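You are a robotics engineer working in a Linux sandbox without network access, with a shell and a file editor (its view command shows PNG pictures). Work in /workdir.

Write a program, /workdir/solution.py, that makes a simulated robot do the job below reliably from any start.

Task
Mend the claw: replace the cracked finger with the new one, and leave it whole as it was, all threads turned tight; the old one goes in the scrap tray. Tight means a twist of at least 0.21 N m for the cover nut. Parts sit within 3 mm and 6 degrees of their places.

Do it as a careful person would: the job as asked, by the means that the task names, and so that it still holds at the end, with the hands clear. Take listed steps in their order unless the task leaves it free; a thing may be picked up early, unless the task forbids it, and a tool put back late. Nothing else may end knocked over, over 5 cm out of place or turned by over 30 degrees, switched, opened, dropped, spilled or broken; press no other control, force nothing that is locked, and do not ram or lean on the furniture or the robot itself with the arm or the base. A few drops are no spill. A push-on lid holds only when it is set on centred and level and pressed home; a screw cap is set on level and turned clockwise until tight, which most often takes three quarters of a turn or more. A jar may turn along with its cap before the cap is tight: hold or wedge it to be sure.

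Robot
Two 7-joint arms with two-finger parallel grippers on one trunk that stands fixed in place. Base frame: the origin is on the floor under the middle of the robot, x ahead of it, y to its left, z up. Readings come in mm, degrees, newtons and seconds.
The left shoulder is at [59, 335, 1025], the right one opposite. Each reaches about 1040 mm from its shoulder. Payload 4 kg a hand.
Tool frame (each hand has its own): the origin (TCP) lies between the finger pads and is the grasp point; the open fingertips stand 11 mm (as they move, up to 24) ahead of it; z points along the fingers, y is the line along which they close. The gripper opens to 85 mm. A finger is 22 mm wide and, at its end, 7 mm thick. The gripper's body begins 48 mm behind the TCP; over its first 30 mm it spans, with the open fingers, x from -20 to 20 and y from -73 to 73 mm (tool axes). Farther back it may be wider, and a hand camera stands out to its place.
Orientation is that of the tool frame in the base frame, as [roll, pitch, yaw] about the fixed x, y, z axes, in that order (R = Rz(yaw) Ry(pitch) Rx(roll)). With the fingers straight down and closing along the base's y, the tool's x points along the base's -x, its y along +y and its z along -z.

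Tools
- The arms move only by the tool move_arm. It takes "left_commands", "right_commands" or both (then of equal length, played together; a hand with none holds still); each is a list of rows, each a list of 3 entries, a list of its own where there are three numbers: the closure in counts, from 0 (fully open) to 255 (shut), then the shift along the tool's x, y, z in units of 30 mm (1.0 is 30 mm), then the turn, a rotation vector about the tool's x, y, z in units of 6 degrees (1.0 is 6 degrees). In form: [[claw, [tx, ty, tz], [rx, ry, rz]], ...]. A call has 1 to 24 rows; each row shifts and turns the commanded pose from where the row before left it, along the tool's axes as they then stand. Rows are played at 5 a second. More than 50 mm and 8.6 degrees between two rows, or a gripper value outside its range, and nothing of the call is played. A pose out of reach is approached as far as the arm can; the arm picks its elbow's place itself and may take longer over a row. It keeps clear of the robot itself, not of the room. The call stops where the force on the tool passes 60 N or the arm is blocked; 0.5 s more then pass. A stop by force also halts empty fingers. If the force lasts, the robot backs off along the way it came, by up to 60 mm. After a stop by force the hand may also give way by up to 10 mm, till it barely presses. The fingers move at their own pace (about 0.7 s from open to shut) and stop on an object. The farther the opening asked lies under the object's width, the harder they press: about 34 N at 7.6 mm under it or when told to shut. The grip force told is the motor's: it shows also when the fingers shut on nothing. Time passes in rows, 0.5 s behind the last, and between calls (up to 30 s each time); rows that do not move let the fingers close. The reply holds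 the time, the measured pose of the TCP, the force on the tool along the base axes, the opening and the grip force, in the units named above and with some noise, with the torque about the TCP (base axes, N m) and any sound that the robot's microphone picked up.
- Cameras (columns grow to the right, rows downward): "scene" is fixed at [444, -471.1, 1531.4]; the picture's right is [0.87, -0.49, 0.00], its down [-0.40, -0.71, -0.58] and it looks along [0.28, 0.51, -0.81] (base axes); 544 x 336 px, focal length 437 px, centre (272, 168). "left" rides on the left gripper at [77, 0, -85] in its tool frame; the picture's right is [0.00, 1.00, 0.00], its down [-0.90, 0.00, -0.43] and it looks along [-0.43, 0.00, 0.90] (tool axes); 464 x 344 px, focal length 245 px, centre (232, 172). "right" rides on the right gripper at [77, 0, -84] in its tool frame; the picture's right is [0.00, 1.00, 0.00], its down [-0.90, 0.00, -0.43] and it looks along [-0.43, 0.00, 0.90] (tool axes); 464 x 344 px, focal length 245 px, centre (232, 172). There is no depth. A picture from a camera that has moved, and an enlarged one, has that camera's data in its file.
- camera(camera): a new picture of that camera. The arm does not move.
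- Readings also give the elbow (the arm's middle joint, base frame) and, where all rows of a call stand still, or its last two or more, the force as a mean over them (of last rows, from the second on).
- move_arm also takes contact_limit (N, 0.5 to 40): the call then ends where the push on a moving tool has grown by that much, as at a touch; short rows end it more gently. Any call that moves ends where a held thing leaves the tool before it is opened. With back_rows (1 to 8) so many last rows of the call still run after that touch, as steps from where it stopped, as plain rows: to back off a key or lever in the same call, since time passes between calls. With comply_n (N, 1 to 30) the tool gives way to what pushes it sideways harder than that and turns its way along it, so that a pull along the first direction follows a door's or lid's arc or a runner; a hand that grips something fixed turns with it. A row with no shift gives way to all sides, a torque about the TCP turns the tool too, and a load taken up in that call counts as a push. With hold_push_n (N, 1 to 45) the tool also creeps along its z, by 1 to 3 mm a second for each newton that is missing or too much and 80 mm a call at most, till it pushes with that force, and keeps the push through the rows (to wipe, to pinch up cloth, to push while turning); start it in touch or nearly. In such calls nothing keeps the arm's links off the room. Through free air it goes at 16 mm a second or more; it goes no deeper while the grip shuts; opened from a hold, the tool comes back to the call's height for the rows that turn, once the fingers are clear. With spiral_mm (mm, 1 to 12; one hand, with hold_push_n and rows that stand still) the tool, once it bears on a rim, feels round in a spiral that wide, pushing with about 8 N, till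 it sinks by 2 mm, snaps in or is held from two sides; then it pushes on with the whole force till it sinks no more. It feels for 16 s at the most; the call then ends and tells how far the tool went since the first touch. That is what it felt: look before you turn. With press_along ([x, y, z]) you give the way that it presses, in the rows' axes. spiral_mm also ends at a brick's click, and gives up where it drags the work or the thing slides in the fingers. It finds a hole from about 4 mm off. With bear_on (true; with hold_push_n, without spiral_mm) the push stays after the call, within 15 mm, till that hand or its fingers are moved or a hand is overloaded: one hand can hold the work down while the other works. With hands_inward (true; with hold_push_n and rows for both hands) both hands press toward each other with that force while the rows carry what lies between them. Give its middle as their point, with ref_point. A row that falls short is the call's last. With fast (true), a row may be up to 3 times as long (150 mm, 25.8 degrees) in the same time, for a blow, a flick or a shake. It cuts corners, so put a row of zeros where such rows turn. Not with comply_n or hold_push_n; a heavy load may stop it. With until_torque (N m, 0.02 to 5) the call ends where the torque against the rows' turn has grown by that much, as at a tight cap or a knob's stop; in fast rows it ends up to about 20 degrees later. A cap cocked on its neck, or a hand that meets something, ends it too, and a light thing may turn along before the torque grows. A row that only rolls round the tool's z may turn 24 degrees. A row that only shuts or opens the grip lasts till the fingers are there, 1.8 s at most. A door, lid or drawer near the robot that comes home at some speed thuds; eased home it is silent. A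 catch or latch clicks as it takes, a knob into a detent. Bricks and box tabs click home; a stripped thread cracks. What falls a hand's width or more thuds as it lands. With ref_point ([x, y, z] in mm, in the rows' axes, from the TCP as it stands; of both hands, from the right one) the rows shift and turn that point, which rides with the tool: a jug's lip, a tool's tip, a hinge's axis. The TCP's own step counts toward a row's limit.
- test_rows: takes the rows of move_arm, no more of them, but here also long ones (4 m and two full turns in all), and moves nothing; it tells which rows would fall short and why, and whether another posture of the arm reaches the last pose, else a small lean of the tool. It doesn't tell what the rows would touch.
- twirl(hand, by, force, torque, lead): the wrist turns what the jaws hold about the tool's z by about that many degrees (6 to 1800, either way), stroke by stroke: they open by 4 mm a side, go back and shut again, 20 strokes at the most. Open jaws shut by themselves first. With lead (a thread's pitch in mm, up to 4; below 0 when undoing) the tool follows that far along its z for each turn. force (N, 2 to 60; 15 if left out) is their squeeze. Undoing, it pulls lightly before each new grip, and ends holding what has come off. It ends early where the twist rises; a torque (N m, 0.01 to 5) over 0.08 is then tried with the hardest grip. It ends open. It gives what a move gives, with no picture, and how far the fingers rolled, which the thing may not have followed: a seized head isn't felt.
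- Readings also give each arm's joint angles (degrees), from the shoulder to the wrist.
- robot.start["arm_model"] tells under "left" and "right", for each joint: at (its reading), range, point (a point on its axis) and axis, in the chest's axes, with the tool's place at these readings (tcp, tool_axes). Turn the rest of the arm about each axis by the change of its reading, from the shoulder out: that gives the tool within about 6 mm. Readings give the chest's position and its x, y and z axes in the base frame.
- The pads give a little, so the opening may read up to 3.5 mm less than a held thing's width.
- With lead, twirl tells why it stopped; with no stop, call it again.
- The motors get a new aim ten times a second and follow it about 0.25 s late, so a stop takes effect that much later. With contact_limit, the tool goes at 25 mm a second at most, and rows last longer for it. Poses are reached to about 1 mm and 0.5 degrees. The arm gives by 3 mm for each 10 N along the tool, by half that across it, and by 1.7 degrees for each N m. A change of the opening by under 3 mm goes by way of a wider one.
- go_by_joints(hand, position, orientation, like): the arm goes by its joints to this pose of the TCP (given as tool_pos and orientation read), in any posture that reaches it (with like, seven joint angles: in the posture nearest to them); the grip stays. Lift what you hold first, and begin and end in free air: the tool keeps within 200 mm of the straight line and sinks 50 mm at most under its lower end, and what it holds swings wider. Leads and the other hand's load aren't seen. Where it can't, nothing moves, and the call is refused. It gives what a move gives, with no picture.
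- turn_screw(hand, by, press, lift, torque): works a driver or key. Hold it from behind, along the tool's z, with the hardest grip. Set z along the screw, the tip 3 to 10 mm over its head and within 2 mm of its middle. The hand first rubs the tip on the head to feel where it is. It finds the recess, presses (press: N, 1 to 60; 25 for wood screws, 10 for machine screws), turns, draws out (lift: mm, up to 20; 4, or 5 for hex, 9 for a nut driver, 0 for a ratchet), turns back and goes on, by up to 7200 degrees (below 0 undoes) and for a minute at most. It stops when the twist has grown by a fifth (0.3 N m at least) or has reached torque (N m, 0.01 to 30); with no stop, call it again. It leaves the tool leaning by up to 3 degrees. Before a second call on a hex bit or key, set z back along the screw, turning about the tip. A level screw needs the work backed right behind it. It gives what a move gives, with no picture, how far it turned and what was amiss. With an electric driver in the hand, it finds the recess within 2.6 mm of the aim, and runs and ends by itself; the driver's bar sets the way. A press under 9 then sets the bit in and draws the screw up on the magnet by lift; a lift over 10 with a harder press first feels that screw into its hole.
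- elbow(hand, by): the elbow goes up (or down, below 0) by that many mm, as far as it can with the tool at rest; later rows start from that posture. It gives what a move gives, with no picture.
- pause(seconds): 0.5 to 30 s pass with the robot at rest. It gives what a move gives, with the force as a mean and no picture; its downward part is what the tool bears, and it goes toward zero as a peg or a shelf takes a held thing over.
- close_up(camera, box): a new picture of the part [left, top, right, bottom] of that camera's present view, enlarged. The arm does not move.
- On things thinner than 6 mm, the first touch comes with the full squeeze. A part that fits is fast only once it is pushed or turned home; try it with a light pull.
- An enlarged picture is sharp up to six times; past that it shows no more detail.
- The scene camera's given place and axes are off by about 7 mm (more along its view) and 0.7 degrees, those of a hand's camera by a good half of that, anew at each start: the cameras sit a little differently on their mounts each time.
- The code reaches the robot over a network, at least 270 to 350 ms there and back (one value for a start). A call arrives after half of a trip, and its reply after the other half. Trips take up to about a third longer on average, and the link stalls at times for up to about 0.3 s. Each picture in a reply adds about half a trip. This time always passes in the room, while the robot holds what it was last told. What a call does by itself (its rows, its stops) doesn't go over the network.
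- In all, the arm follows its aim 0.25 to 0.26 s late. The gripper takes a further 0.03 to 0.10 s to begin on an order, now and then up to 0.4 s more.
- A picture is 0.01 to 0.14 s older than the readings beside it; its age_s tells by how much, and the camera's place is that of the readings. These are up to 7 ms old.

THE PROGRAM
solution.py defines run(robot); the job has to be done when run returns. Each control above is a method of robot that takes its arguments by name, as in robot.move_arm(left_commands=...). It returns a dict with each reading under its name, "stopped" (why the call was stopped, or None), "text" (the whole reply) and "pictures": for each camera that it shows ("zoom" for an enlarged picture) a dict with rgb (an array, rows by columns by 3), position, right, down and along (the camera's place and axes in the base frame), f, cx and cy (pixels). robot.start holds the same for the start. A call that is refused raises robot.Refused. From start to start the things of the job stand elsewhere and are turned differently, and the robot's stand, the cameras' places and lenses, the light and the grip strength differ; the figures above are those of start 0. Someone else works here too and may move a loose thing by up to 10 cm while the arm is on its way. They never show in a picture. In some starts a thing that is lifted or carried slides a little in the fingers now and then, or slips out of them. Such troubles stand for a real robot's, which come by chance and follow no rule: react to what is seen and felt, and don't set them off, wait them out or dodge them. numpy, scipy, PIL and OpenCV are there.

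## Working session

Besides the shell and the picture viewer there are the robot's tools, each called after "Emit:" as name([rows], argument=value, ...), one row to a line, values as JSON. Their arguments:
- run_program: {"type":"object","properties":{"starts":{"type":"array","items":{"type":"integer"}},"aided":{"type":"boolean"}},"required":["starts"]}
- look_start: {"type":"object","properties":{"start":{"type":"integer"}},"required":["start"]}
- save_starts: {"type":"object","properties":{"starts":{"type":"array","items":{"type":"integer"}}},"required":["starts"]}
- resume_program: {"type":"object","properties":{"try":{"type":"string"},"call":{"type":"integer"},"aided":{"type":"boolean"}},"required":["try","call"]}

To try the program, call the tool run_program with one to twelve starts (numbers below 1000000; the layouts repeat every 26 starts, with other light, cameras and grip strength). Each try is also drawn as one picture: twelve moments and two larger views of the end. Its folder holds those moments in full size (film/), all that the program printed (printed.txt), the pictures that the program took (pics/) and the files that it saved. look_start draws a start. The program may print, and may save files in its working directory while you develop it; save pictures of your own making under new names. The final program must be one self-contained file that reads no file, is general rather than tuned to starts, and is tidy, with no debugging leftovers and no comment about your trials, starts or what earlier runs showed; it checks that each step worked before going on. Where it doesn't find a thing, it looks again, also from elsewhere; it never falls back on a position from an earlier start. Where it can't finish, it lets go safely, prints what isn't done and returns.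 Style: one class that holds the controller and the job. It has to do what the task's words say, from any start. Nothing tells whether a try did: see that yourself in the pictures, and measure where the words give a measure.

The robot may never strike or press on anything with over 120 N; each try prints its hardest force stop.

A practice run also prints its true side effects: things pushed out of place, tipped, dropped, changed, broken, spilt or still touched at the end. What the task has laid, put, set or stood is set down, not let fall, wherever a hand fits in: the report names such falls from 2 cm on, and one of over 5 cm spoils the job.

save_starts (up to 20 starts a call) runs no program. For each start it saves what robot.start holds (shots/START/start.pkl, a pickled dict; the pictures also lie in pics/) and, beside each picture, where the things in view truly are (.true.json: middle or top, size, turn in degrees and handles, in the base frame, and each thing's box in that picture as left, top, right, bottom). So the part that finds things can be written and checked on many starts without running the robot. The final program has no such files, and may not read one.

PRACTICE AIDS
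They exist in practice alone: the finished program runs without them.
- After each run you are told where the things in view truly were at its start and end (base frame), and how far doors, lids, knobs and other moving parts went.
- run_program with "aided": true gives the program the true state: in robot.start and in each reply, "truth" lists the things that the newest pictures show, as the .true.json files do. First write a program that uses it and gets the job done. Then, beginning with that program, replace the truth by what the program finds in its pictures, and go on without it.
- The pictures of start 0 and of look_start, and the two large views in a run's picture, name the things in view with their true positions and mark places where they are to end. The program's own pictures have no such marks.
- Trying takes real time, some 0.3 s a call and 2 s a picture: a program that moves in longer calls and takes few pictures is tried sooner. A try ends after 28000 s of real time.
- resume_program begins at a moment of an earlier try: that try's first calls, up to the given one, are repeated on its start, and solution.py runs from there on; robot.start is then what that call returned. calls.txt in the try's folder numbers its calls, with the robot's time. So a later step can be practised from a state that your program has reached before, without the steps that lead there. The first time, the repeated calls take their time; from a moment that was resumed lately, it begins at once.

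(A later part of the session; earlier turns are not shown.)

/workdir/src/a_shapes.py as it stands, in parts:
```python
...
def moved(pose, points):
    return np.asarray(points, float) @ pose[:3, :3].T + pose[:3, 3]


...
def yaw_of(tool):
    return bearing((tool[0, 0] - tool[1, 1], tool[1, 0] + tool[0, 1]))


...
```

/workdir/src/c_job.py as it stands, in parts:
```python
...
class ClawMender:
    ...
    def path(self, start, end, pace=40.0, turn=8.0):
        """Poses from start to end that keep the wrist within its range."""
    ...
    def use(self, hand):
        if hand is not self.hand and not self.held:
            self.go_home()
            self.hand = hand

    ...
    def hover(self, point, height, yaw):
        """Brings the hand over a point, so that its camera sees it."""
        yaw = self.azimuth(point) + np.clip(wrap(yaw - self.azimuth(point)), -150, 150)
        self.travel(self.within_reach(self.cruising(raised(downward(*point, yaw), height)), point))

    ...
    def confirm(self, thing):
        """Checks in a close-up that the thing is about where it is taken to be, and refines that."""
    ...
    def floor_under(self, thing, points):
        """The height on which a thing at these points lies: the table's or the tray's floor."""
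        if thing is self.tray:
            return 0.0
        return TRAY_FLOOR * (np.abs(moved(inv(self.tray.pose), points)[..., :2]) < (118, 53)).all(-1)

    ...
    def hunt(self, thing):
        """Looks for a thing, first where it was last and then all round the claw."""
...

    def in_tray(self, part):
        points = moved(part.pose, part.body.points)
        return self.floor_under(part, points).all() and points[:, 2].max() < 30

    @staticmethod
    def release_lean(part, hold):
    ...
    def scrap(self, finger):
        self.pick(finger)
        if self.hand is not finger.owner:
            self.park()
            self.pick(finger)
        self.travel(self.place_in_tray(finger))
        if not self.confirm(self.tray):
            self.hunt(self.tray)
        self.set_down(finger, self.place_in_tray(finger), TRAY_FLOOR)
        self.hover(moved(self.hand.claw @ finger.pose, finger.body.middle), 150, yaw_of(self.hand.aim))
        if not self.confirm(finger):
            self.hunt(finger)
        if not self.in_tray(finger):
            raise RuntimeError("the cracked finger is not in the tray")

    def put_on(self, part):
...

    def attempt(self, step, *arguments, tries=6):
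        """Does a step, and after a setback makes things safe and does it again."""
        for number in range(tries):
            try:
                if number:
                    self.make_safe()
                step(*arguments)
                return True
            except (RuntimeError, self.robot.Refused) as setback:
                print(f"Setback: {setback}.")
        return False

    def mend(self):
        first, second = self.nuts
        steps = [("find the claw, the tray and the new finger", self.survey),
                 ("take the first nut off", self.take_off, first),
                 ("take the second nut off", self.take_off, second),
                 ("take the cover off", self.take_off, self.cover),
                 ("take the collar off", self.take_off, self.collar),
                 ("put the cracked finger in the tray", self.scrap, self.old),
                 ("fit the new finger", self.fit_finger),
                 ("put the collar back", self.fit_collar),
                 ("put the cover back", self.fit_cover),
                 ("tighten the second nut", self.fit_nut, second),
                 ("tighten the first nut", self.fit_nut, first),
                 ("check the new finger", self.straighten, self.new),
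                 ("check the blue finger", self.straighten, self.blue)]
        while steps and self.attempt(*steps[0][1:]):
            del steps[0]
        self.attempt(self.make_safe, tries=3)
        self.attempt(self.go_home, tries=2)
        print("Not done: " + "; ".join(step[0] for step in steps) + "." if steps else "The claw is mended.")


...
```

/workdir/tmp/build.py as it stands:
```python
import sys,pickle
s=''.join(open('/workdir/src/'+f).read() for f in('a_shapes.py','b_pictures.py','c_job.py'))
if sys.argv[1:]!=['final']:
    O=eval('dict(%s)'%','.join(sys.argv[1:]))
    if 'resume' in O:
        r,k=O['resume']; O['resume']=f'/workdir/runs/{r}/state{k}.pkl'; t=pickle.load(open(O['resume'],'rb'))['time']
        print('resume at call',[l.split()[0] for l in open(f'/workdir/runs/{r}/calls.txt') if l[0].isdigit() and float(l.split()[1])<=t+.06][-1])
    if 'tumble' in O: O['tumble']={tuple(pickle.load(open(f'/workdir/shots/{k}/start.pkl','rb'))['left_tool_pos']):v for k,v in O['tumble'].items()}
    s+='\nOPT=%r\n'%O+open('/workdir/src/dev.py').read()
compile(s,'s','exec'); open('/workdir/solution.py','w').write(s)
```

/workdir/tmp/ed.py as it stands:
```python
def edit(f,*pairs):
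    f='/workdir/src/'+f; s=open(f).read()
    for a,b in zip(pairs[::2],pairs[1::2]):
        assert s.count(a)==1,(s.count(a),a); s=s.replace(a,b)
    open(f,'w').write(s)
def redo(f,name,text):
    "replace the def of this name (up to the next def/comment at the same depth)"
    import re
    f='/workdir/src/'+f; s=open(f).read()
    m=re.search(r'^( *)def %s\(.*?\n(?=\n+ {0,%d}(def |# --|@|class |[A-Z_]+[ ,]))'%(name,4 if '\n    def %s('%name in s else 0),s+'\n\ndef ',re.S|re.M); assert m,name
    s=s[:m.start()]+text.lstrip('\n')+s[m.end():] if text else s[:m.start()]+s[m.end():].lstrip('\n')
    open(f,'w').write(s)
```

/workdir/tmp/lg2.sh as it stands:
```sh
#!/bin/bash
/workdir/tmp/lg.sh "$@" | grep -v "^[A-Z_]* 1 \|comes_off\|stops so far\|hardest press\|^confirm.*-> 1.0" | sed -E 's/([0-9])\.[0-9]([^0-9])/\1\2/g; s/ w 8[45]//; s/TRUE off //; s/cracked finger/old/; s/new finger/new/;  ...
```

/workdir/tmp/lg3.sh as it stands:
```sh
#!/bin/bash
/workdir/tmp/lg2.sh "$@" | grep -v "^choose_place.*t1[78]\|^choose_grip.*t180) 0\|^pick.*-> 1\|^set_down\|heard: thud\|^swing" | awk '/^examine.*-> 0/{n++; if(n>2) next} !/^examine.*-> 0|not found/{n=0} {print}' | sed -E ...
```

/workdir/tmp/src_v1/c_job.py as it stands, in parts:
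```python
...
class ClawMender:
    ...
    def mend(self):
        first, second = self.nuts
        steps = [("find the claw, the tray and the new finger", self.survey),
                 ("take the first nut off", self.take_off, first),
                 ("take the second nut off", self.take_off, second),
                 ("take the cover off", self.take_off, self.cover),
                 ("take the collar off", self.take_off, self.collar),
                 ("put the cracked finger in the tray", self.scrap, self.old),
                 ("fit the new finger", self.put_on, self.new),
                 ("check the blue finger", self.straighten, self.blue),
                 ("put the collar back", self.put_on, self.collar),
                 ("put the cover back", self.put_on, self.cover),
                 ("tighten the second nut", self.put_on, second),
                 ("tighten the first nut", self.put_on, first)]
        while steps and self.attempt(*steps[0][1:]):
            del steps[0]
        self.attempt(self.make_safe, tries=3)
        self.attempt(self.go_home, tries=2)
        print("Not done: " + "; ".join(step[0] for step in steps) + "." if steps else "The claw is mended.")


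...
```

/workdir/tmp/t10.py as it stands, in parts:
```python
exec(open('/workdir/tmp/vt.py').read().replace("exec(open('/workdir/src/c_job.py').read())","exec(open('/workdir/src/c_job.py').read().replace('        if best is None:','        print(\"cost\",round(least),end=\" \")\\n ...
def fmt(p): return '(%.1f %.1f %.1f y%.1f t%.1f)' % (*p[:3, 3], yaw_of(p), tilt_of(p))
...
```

Emit:
run_program(starts=[22,19,7,24], aided=true)

```text
start 22: the program ran to its end; ended at 1556 s after 584 calls; force stops 0; side effects: none; picture: runs/023_start22/film.png
truly, at the start (base frame, mm): blue finger middle [399.0, -551.0, 772.0], turned -135.0 degrees; new finger middle [614.0, -467.0, 748.0], turned -20.0 degrees; brass collar middle [428.0, -584.0, 788.0], turned -135.0 degrees; claw cover middle [452.0, -579.0, 807.0], turned -135.0 degrees; cover nut middle [501.0, -549.0, 809.0], turned -135.0 degrees; cover nut middle [421.0, -628.0, 809.0], turned -135.0 degrees; cracked finger middle [425.0, -528.0, 772.0], turned -135.0 degrees; scrap top [386.0, -692.0, 744.0], turned 44.0 degrees; door lever middle [644.0, 24.0, 1021.0], turned to -0.0 degrees (shut 0.0, open 40.0); door middle [440.0, 228.0, 999.0], turned to 0.0 degrees (shut 0.0, open 100.0); scrap tray middle [386.0, -692.0, 752.0], turned 44.0 degrees
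truly, at the end (base frame, mm): pinion middle [481.0, -580.0, 772.0], turned -126.0 degrees; blue finger middle [400.0, -551.0, 772.0], turned -136.0 degrees; new finger middle [520.0, -410.0, 748.0], turned -170.0 degrees; brass collar middle [429.0, -584.0, 788.0], turned -136.0 degrees; claw cover middle [452.0, -579.0, 807.0], turned -135.0 degrees; cover nut middle [436.0, -435.0, 748.0], turned -130.0 degrees; cover nut middle [421.0, -628.0, 817.0], turned -100.0 degrees; cracked finger middle [423.0, -530.0, 772.0], turned -131.0 degrees; scrap top [386.0, -692.0, 744.0], turned 44.0 degrees; door middle [440.0, 228.0, 999.0], turned to 0.0 degrees (shut 0.0, open 100.0); scrap tray middle [386.0, -692.0, 752.0], turned 44.0 degrees; door lever middle [644.0, 24.0, 1021.0], turned to -0.0 degrees (shut 0.0, open 40.0)
truly, parts that move: door lever turns from 0 (shut) to 40 (open) degrees: -0 at the start, -0 to -0 on the way, -0 at the end; door turns from 0 (shut) to 100 (open) degrees: 0 at the start, 0 to 0 on the way, 0 at the end

start 19: the program ran to its end; ended at 763 s after 299 calls; force stops 0; side effects: none; picture: runs/023_start19/film.png
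truly, at the start (base frame, mm): pinion middle [581.0, 411.0, 772.0], turned -30.0 degrees; blue finger middle [551.0, 329.0, 772.0], turned -45.0 degrees; new finger middle [485.0, 505.0, 748.0], turned 175.0 degrees; claw cover middle [579.0, 381.0, 807.0], turned -45.0 degrees; cover nut middle [549.0, 430.0, 809.0], turned -45.0 degrees; cover nut middle [628.0, 351.0, 809.0], turned -45.0 degrees; cracked finger middle [528.0, 355.0, 772.0], turned -45.0 degrees; scrap top [634.0, 259.0, 744.0], turned 126.0 degrees; leaflet middle [789.0, 642.0, 873.0], turned -53.0 degrees
truly, at the end (base frame, mm): pinion middle [581.0, 411.0, 772.0], turned -29.0 degrees; blue finger middle [552.0, 328.0, 772.0], turned -43.0 degrees; new finger middle [553.0, 566.0, 748.0], turned 166.0 degrees; brass collar middle [575.0, 299.0, 749.0], turned -179.0 degrees; brass collar middle [584.0, 358.0, 788.0], turned -44.0 degrees; claw cover middle [321.0, 493.0, 750.0], turned -56.0 degrees; cover nut middle [408.0, 503.0, 748.0], turned -18.0 degrees; cover nut middle [420.0, 405.0, 748.0], turned -93.0 degrees; cracked finger middle [527.0, 356.0, 772.0], turned -48.0 degrees; scrap top [634.0, 260.0, 744.0], turned 125.0 degrees; door lever middle [-24.0, 573.0, 1021.0], turned to -0.0 degrees (shut 0.0, open 40.0)
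truly, parts that move: door lever turns from 0 (shut) to 40 (open) degrees: -0 at the start, -0 to -0 on the way, -0 at the end

start 7: the program ran to its end; ended at 2133 s after 714 calls; force stops 0; side effects: gr nut1 on the floor; picture: runs/023_start7/film.png
truly, at the start (base frame, mm): pinion middle [701.0, -20.0, 772.0], turned -75.0 degrees; blue finger middle [622.0, -58.0, 772.0], turned -90.0 degrees; new finger middle [677.0, 114.0, 748.0], turned 26.0 degrees; brass collar middle [666.0, -20.0, 788.0], turned -90.0 degrees; brass collar middle [666.0, -60.0, 788.0], turned -90.0 degrees; claw cover middle [679.0, -40.0, 807.0], turned -90.0 degrees; cover nut middle [692.0, 16.0, 809.0], turned -90.0 degrees; cover nut middle [692.0, -96.0, 809.0], turned -90.0 degrees; cracked finger middle [624.0, -23.0, 772.0], turned -90.0 degrees; scrap top [698.0, -260.0, 744.0], turned -90.0 degrees; door lever middle [389.0, 522.0, 1021.0], turned to -0.0 degrees (shut 0.0, open 40.0); scrap tray middle [698.0, -260.0, 752.0], turned -90.0 degrees; purple t-shirt middle [662.0, -504.0, 764.0], its own corners (two of the hem, then the upper outer ends) [[594.0, -515.0, 741.0], [619.0, -512.0, 742.0], [695.0, -549.0, 741.0], [587.0, -395.0, 741.0]], the middle of its top edge [708.0, -454.0, 742.0], 20% lying open
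truly, at the end (base frame, mm): blue finger middle [622.0, -58.0, 772.0], turned -90.0 degrees; new finger middle [677.0, 114.0, 748.0], turned 26.0 degrees; brass collar middle [666.0, -20.0, 788.0], turned -91.0 degrees; brass collar middle [666.0, -60.0, 788.0], turned -90.0 degrees; claw cover middle [679.0, -40.0, 807.0], turned -90.0 degrees; cover nut middle [598.0, 70.0, 748.0], turned -69.0 degrees; cover nut middle [44.0, -350.0, 8.0], turned 85.0 degrees; cracked finger middle [624.0, -22.0, 772.0], turned -91.0 degrees; scrap top [698.0, -260.0, 744.0], turned -90.0 degrees; door lever middle [389.0, 522.0, 1021.0], turned to -0.0 degrees (shut 0.0, open 40.0); scrap tray middle [698.0, -260.0, 752.0], turned -90.0 degrees; door middle [100.0, 522.0, 999.0], turned to 0.0 degrees (shut 0.0, open 100.0)
truly, parts that move: door lever turns from 0 (shut) to 40 (open) degrees: -0 at the start, -0 to -0 on the way, -0 at the end; door turns from 0 (shut) to 100 (open) degrees: 0 at the start, 0 to 0 on the way, 0 at the end

start 24: the program ran to its end; ended at 1571 s after 642 calls; force stops 0; side effects: none; picture: runs/023_start24/film.png
truly, at the start (base frame, mm): pinion middle [701.0, -20.0, 772.0], turned -75.0 degrees; blue finger middle [622.0, -58.0, 772.0], turned -90.0 degrees; new finger middle [827.0, 242.0, 748.0], turned -133.0 degrees; brass collar middle [666.0, -20.0, 788.0], turned -90.0 degrees; brass collar middle [666.0, -60.0, 788.0], turned -90.0 degrees; claw cover middle [679.0, -40.0, 807.0], turned -90.0 degrees; cover nut middle [692.0, 16.0, 809.0], turned -90.0 degrees; cover nut middle [692.0, -96.0, 809.0], turned -90.0 degrees; cracked finger middle [624.0, -23.0, 772.0], turned -90.0 degrees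; scrap top [698.0, -260.0, 744.0], turned -90.0 degrees; door lever middle [389.0, 522.0, 1021.0], turned to -0.0 degrees (shut 0.0, open 40.0); scrap tray middle [698.0, -260.0, 752.0], turned -90.0 degrees; purple t-shirt middle [662.0, -504.0, 764.0], its own corners (two of the hem, then the upper outer ends) [[594.0, -515.0, 741.0], [619.0, -512.0, 742.0], [695.0, -549.0, 741.0], [587.0, -395.0, 741.0]], the middle of its top edge [708.0, -454.0, 742.0], 20% lying open
truly, at the end (base frame, mm): pinion middle [701.0, -20.0, 772.0], turned -75.0 degrees; blue finger middle [622.0, -58.0, 772.0], turned -90.0 degrees; new finger middle [827.0, 242.0, 748.0], turned -133.0 degrees; brass collar middle [666.0, -20.0, 788.0], turned -90.0 degrees; brass collar middle [666.0, -60.0, 788.0], turned -90.0 degrees; claw cover middle [679.0, -40.0, 807.0], turned -90.0 degrees; cover nut middle [692.0, 16.0, 817.0], turned -69.0 degrees; cover nut middle [692.0, -96.0, 809.0], turned -90.0 degrees; cracked finger middle [624.0, -23.0, 772.0], turned -90.0 degrees; scrap top [698.0, -260.0, 744.0], turned -90.0 degrees; door lever middle [389.0, 522.0, 1021.0], turned to -0.0 degrees (shut 0.0, open 40.0); door middle [100.0, 522.0, 999.0], turned to 0.0 degrees (shut 0.0, open 100.0); scrap tray middle [698.0, -260.0, 752.0], turned -90.0 degrees
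truly, parts that move: door lever turns from 0 (shut) to 40 (open) degrees: -0 at the start, -0 to -0 on the way, -0 at the end; door turns from 0 (shut) to 100 (open) degrees: 0 at the start, 0 to 0 on the way, 0 at the end
```

```bash
cd /workdir; for s in 22 19 7 24; do echo "#### $s"; tmp/lg3.sh 023_start$s 1 | grep -v "^height\|torque grew\|^FIXED\|^FIT\|^find\|^measure\|^== step\|first touch\|it sank\|^Not done\|tray 1\|^pick" | cut -c1-90; done
```

```text
#### 22
ex r new 1 (27 231 0 y115) [-0 -1 0] y 115 t 0 S 0.56 v015
DROP new (-19 -17 87 y24 t0)
ex r new 1 (-39 -38 36 y30 t34) [ 0 -1 0] y 42 t 35 S 0.50 v020
grip r new (-104 -89 32 y41 t156) 4
place r new (-100 100 25 y28 t157)
ex r new 1 (-30 138 0 y28) [ 0 -1 0] y 28 t 0 S 0.55 v025
DROP new (15 -27 87 y7 t0)
ex r new 1 (-15 -43 53 y13 t31) [ 0 -1 -0] y 19 t 32 S 0.49 v030
grip r new (-65 -56 56 y21 t163) 0
place r new (-70 130 28 y28 t161)
ex r new 1 (-28 143 0 y26) [ 0 -1 0] y 27 t 0 S 0.56 v035
DROP new (-12 3 86 y-5 t0)
ex r new 1 (-25 2 53 y4 t30) [ 0 -1 -0] y 3 t 30 S 0.51 v040
grip r new (-59 5 67 y-4 t168) 2
place r new (-50 140 28 y13 t161)
ex r new 1 (-28 146 0 y22) [ 0 -1 0] y 23 t 0 S 0.54 v045
DROP new (14 66 85 y19 t0)
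ex r new 1 (-13 157 0 y-16) [ 0 -1 0] y -16 t 0 S 0.56 v050
DROP nut (22 9 88 y-53 t0)
ex r nut 1 (20 8 76 y-71 t3) [ 1 -0 0] y 37 t 1 S 0.51 v057
ex r nut 1 (-2 -257 0 y1) [ 0 -1 0] y 37 t 0 S 0.81 v061
slide_on r nut t870 (26 -56 68 y46 t0) w 27 F [-0 0 0] [ 0 -1 0] y 81 t 0
ERR 885 [-1 1 5 0 -0 0] rows 5 tot [ 0 0 -20 0 -0 0 ] ['contact_limit']
ERR 887 [-1 0 5 0 -0 0] rows 4 tot [ 0 -0 17 -0 0 -0 ] ['contact_limit']
ERR 888 [-0 0 4 0 -0 0] rows 1 tot [ 0 0 0 -0 -0 -0.] ['contact_limit']
DROP nut (-2 -57 84 y-27 t0)
ex r nut 1 (-34 -139 9 y107 t45) [ 1 -1 -0] y 131 t 42 S 0.70 v068
place r nut (30 -270 22 y73 t135)
ex r nut 1 (32 -253 0 y7) [ 0 -2 0] y -174 t 0 S 0.84 v073
slide_on r nut t1024 (26 -57 68 y51 t0) w 27 F [-0 -0 0] [ 1 -1 0] y -129 t 0
ERR 1040 [-0 0 6 0 -0 0] rows 5 tot [ 0 0 -20 -0 0 -0 ] ['contact_limit']
ERR 1041 [-1 1 6 -0 -0 0] rows 4 tot [ 0 -0 17 -0 0 -0] ['contact_limit']
ERR 1042 [-0 1 5 -0 -0 0] rows 1 tot [ 0 0 0 -0 0 -0.] ['contact_limit']
ERR 1044 [-0 -0 4 0 -0 -0 ] rows 5 tot [ 0 0 -20 -0 -0 0 ] ['contact_limit']
DROP nut (-6 -30 85 y-23 t0)
ex r nut 1 (-45 -117 17 y93 t85) [ 1 -2 -0] y -177 t 90 S 0.48 v080
grip r nut (-54 -125 35 y4 t156) 0
place r nut (-100 -270 30 y13 t155)
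ex r nut 1 (-89 -264 0 y-4) [ 0 -1 0] y -170 t 0 S 0.84 v085
slide_on r nut t1186 (25 -56 68 y25 t0) w 27 F [-1 -0 -0] [ 0 -1 0] y -140 t 0
DROP nut (-6 -8 87 y21 t0)
ex r nut 1 (-5 -7 61 y33 t7) [ 0 -1 0] y -122 t 1 S 0.48 v092
ex r nut 1 (-103 -260 0 y-0) [ 0 -1 0] y -128 t 0 S 0.83 v096
slide_on r nut t1297 (26 -56 68 y28 t0) w 27 F [-0 -0 0] [ 0 -1 0] y -99 t 0
ERR 1312 [-0 0 6 0 -0 0 ] rows 5 tot [ 0 0 -20 -0 -0 0 ] ['contact_limit']
ERR 1314 [-0 1 5 0 -0 0] rows 4 tot [ 0 -0 17 -0 0 -0 ] ['contact_limit']
ERR 1315 [-0 1 5 0 0 0] rows 1 tot [ 0 0 -0 -0 -0 0.] ['contact_limit']
ERR 1318 [-0 0 4 -0 0 0] rows 1 tot [ 0 -0 -2 0 -0 0 ] ['contact_limit']
DROP nut (49 6 85 y4 t0)
ex r nut 1 (202 11 16 y-58 t180) [ 0 -1 0] y 83 t 180 S 0.71 v103
grip r nut (197 12 28 y165 t168) 0
place r nut (-0 340 27 y13 t125)
ex r nut 1 (-0 346 13 y-83 t89) [ 0 -1 -0 ] y 7 t 90 S 0.63 v106
grip r nut (12 348 31 y6 t168) 0
place r nut (-0 340 21 y13 t125)
ex r nut 1 (8 343 0 y70) [ 0 -1 0] y 82 t 0 S 0.85 v110
slide_on r nut t1552 (27 -54 68 y27 t0) w 27 F [1 0 0 ] [-1 -1 1 ] y 35 t 0
#### 19
ELBOW 422 64 move_arm
ex l new 1 (4 124 0 y-139) [0 1 0] y -140 t 0 S 0.58 v015
DROP collar (1 34 85 y-82 t0)
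ex l collar 1 (0 33 40 y-0) [0 0 0] y -80 t 0 S 0.39 v024
slide_on l collar t451 (0 20 39 y15) w 18 F [ 0 -0 -0] [ 1 -0 1] y -65 t 0
DROP collar (-16 63 87 y-0 t0)
ex l collar 1 (-16 63 24 y7 t0) [0 0 0] y -62 t 0 S 0.59 v032
slide_on l collar t508 (0 20 39 y-52 t0) w 17 F [-0 1 0] [ 0 -0 0] y -122 t 0
DROP collar (-28 16 86 y12 t0)
ex l collar 1 (-42 -49 8 y-45 t88) [0 0 0] y -135 t 90 S 0.51 v039
grip l collar (-56 -63 32 y-135 t155) 0
Setback: something is in the way of the collar.
ex l collar 1 (-42 -49 8 y-45 t88) [0 0 0] y -135 t 90 S 0.49 v044
grip l collar (-56 -63 31 y44 t155) 0
Setback: something is in the way of the collar.
ex l collar 1 (-53 -60 8 y-45 t89) [0 0 0] y -135 t 90 S 0.54 v049
grip l collar (-60 -61 26 y30 t140) 0
Setback: something is in the way of the collar.
ex l collar 1 (-54 -60 8 y-44 t89) [0 0 0] y -134 t 90 S 0.53 v054
grip l collar (-55 -61 31 y-134 t155) 0
Setback: something is in the way of the collar.
GAVE UP
#### 7
ex l new 1 (-9 190 0 y116) [-0 -0 0] y 116 t 0 S 0.58 v022
DROP nut (11 -98 86 y175 t0)
ex r nut 1 (10 -103 0 y-77) [1 0 0] y -93 t 0 S 0.87 v027
slide_on r nut t440 (26 -53 68 y-137 t0) w 25 F [-0 0 -0] [ 1 -1 0] y -155 t 0
DROP nut (33 -37 87 y-26 t0)
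ERR 468 [ 2 4 -1 0 -0 -0] rows 4 tot [ 2 105 48 -2 0 9] []
ex l nut 1 (130 72 0 y116) [-0 -0 0] y -4 t 0 S 0.93 v034
grip l nut (122 75 28 y-15 t155) 0
place l nut (-90 190 28 y-1 t155)
ex l nut 1 (-82 190 0 y-108) [-0 -0 0] y 10 t 0 S 0.91 v038
ERR 561 [ 0 1 4 0 -0 0] rows 16 tot [-361 -266 203 -0 -0 -122] []
slide_on r nut t582 (25 -54 68 y-153 t0) w 27 F [ 1 2 -1] [ 1 -0 0] y -33 t 0
DROP nut (-33 -47 87 y-12 t0)
ex r nut 1 (-33 -87 16 y-48 t180) [1 0 0] y -94 t 180 S 0.71 v045
grip r nut (-33 -91 28 y-89 t168) 0
place r nut (-60 -110 27 y-4 t125)
ex r nut 1 (-56 -116 12 y-86 t90) [1 0 0] y 4 t 90 S 0.64 v049
grip r nut (-39 -115 29 y4 t155) 0
place r nut (-50 -110 20 y-4 t125)
ex r nut 1 (-37 -112 0 y-77) [1 0 0] y 18 t 0 S 0.88 v054
slide_on r nut t802 (26 -54 68 y-137 t0) w 28 F [-0 -0 0] [ 1 -0 0] y -41 t 0
DROP nut (34 -37 86 y25 t0)
ex l nut 1 (111 51 13 y-19 t89) [-0 -0 0 ] y -109 t 90 S 0.68 v061
grip l nut (112 69 31 y71 t152) 0
place l nut (-40 300 22 y-1 t125)
ex l nut 1 (-21 301 0 y-97) [-0 -0 0] y 163 t 0 S 0.89 v066
slide_on r nut t1007 (26 -54 68 y-143 t0) w 25 F [ 0 0 -0] [ 1 -0 0] y 113 t 0
DROP nut (-4 -114 87 y14 t0)
ex r nut 1 (-4 -113 0 y-94) [1 0 0] y 121 t 0 S 0.88 v075
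slide_on r nut t1072 (26 -54 68 y-139 t0) w 26 F [1 1 0] [ 1 -0 0] y 75 t 0
DROP nut (-13 -0 87 y20 t0)
ex r nut 0 (-13 -0 87 y20 t0) [-53 111 -87] y 21 t 0 S 0.00 v082
ex r nut 0 (-13 -0 87 y20 t0) [-53 111 -87] y 21 t 0 S 0.33 v086
ex l nut 0 (-13 -0 87 y20 t0) [-55 110 -87] y 21 t 0 S 0.00 v091
ex r nut 0 (-13 -0 87 y20 t0) [-53 111 -87] y 21 t 0 S 0.31 v098
ex l nut 0 (-13 -0 87 y20 t0) [-55 110 -87] y 21 t 0 S 0.27 v102
nut was not found.
ERR 1535 [4 1 1 0 0 0 ] rows 4 tot [ 15 142 43 -0 0 -12] []
ex l nut 0 (-13 -0 87 y20 t0) [-55 110 -87] y 21 t 0 S 0.40 v128
ex r nut 0 (-13 -0 87 y20 t0) [-53 111 -87] y 21 t 0 S 0.14 v132
nut was not found.
ex r nut 0 (-13 -0 87 y20 t0) [-53 111 -87] y 21 t 0 S 0.25 v140
ex l nut 0 (-13 -0 87 y20 t0) [-55 110 -87] y 21 t 0 S 0.35 v144
ex r nut 0 (-13 -0 87 y20 t0) [-53 111 -87] y 21 t 0 S 0.10 v148
nut was not found.
ex r nut 0 (-13 -0 87 y20 t0) [-53 111 -87] y 21 t 0 S 0.31 v165
ex r nut 0 (-13 -0 87 y20 t0) [-53 111 -87] y 21 t 0 S 0.01 v169
nut was not found.
GAVE UP
#### 24
ex l new 1 (194 255 0 y-42) [-0 0 0] y -43 t 0 S 0.58 v023
DROP nut (12 68 87 y-52 t0)
ex l nut 1 (-12 108 16 y-52 t180) [ 0 -0 0] y -153 t 180 S 0.74 v028
grip l nut (-8 106 28 y-30 t168) 0
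place l nut (-30 140 27 y-31 t125)
ELBOW 459 336 move_arm
ELBOW 471 344 move_arm
ex l nut 1 (-30 135 12 y-114 t90) [-0 -0 0] y 156 t 90 S 0.47 v032
grip l nut (-18 129 31 y-24 t168) 0
place l nut (-30 140 22 y-31 t125)
ex l nut 1 (-22 137 0 y-116) [-0 0 0] y 80 t 0 S 0.88 v037
slide_on l nut t489 (25 55 68 y-101 t0) w 27 F [ 0 -0 0] [-0 0 1] y 96 t 0
DROP nut (-17 56 86 y-26 t0)
ex l nut 1 (-15 57 23 y1 t6) [-1 -0 0] y 74 t 0 S 0.69 v044
grip l nut (-18 66 51 y-75 t155) 0
place l nut (-80 110 27 y-31 t158)
ex l nut 1 (-73 105 0 y-121) [-0 -0 0] y 120 t 0 S 0.90 v048
slide_on l nut t620 (26 55 68 y-91 t0) w 26 F [ 0 -1 0] [-0 0 0] y 151 t 0
DROP nut (9 24 87 y-28 t0)
ex r nut 1 (13 23 65 y-148 t35) [ 0 -0 0] y 132 t 33 S 0.53 v055
place l nut (-30 140 23 y-31 t144)
ex l nut 1 (-19 131 0 y-111) [-0 -0 0] y -10 t 0 S 0.88 v060
slide_on l nut t777 (25 56 68 y-81 t0) w 26 F [0 0 0] [-0 0 0] y 22 t 0
DROP nut (-7 -6 86 y10 t0)
ex r nut 1 (-6 -5 60 y6 t5) [ 0 -1 0] y 34 t 0 S 0.50 v067
ex l nut 1 (-33 138 0 y-119) [-0 0 0] y 33 t 0 S 0.90 v071
slide_on l nut t901 (26 56 68 y-104 t0) w 27 F [0 0 0] [-0 0 0] y 49 t 0
DROP nut (1 63 88 y28 t0)
ex l nut 1 (4 57 23 y30 t0) [-0 0 0] y 80 t 0 S 0.53 v078
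grip l nut (-6 68 51 y-45 t140) 0
place l nut (-30 140 28 y-31 t140)
ex l nut 1 (-17 132 0 y-118) [-0 0 0] y 91 t 0 S 0.88 v083
slide_on l nut t1066 (25 56 68 y-103 t0) w 25 F [ 0 0 -0] [-0 0 0] y 112 t 0
DROP nut (1 70 86 y-20)
ex l nut 1 (-3 118 13 y101 t90) [-0 -0 0] y 11 t 90 S 0.67 v090
grip l nut (-19 114 30 y-168 t155) 0
place l nut (-30 140 20 y-31 t125)
! the held thing left the tool
ex l nut 1 (-69 170 16 y-109 t180) [-0 0 0] y 75 t 180 S 0.77 v095
grip l nut (-65 169 28 y-15 t168) 0
place l nut (-40 170 28 y-31 t125)
ex l nut 1 (-37 167 12 y-122 t90) [-0 0 0] y -32 t 90 S 0.44 v098
grip l nut (-26 160 31 y-32 t168) 0
place l nut (-30 160 21 y-31 t125)
ex l nut 1 (-22 155 0 y81) [-0 -0 0] y -101 t 0 S 0.89 v102
slide_on l nut t1388 (26 55 68 y96 t0) w 28 F [ 0 -0 0] [-0 0 0] y -86 t 0
DROP nut (7 41 87 y27 t0)
ex l nut 1 (7 41 60 y74 t3) [-0 -0 0] y -55 t 0 S 0.59 v109
ex l nut 1 (-30 120 0 y-119) [0 0 0] y -41 t 0 S 0.86 v113
slide_on l nut t1500 (25 55 68 y-89 t0) w 27 F [-0 0 0] [-0 0 0] y -13 t 0
DROP nut (28 96 87 y-18 t0)
ex l nut 1 (28 96 0 y-121) [-0 0 0] y -47 t 0 S 0.86 v120
slide_on l nut t1565 (25 56 68 y-46 t0) w 26 F [0 0 0] [-0 -0 1 ] y 21 t 0
```

```bash
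cd /workdir; python - <<'E'
import sys; sys.path.insert(0,'/workdir/tmp')
from ed import *
edit('c_job.py','''        self.hover(moved(self.hand.claw @ finger.pose, finger.body.middle), 150, yaw_of(self.hand.aim))
        if not self.confirm(finger):
            self.hunt(finger)
        if not self.in_tray(finger):
            raise RuntimeError("the cracked finger is not in the tray")
''','''        if not self.seen_in_tray(finger):
            raise RuntimeError("the cracked finger is not in the tray")

    def seen_in_tray(self, finger):
        self.use(finger.owner)
        self.hover(moved(self.hand.claw @ finger.pose, finger.body.middle), 150, yaw_of(self.hand.aim))
        if not self.confirm(finger):
            self.hunt(self.tray)
            self.hunt(finger)
        points = moved(finger.pose, finger.body.points)
        return self.floor_under(finger, points).all() and points[:, 2].max() < 30

    def check_tray(self):
        if not self.seen_in_tray(self.old):
            self.scrap(self.old)
''','''    def in_tray(self, part):
        points = moved(part.pose, part.body.points)
        return self.floor_under(part, points).all() and points[:, 2].max() < 30

''','',
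'''self.straighten, self.blue)]''','''self.straighten, self.blue),
                 ("check the tray", self.check_tray)]''',
'tries=6):','tries=8):')
E
cp -r src tmp/src_v4; python tmp/build.py err=5
```

```text
(no output)
```

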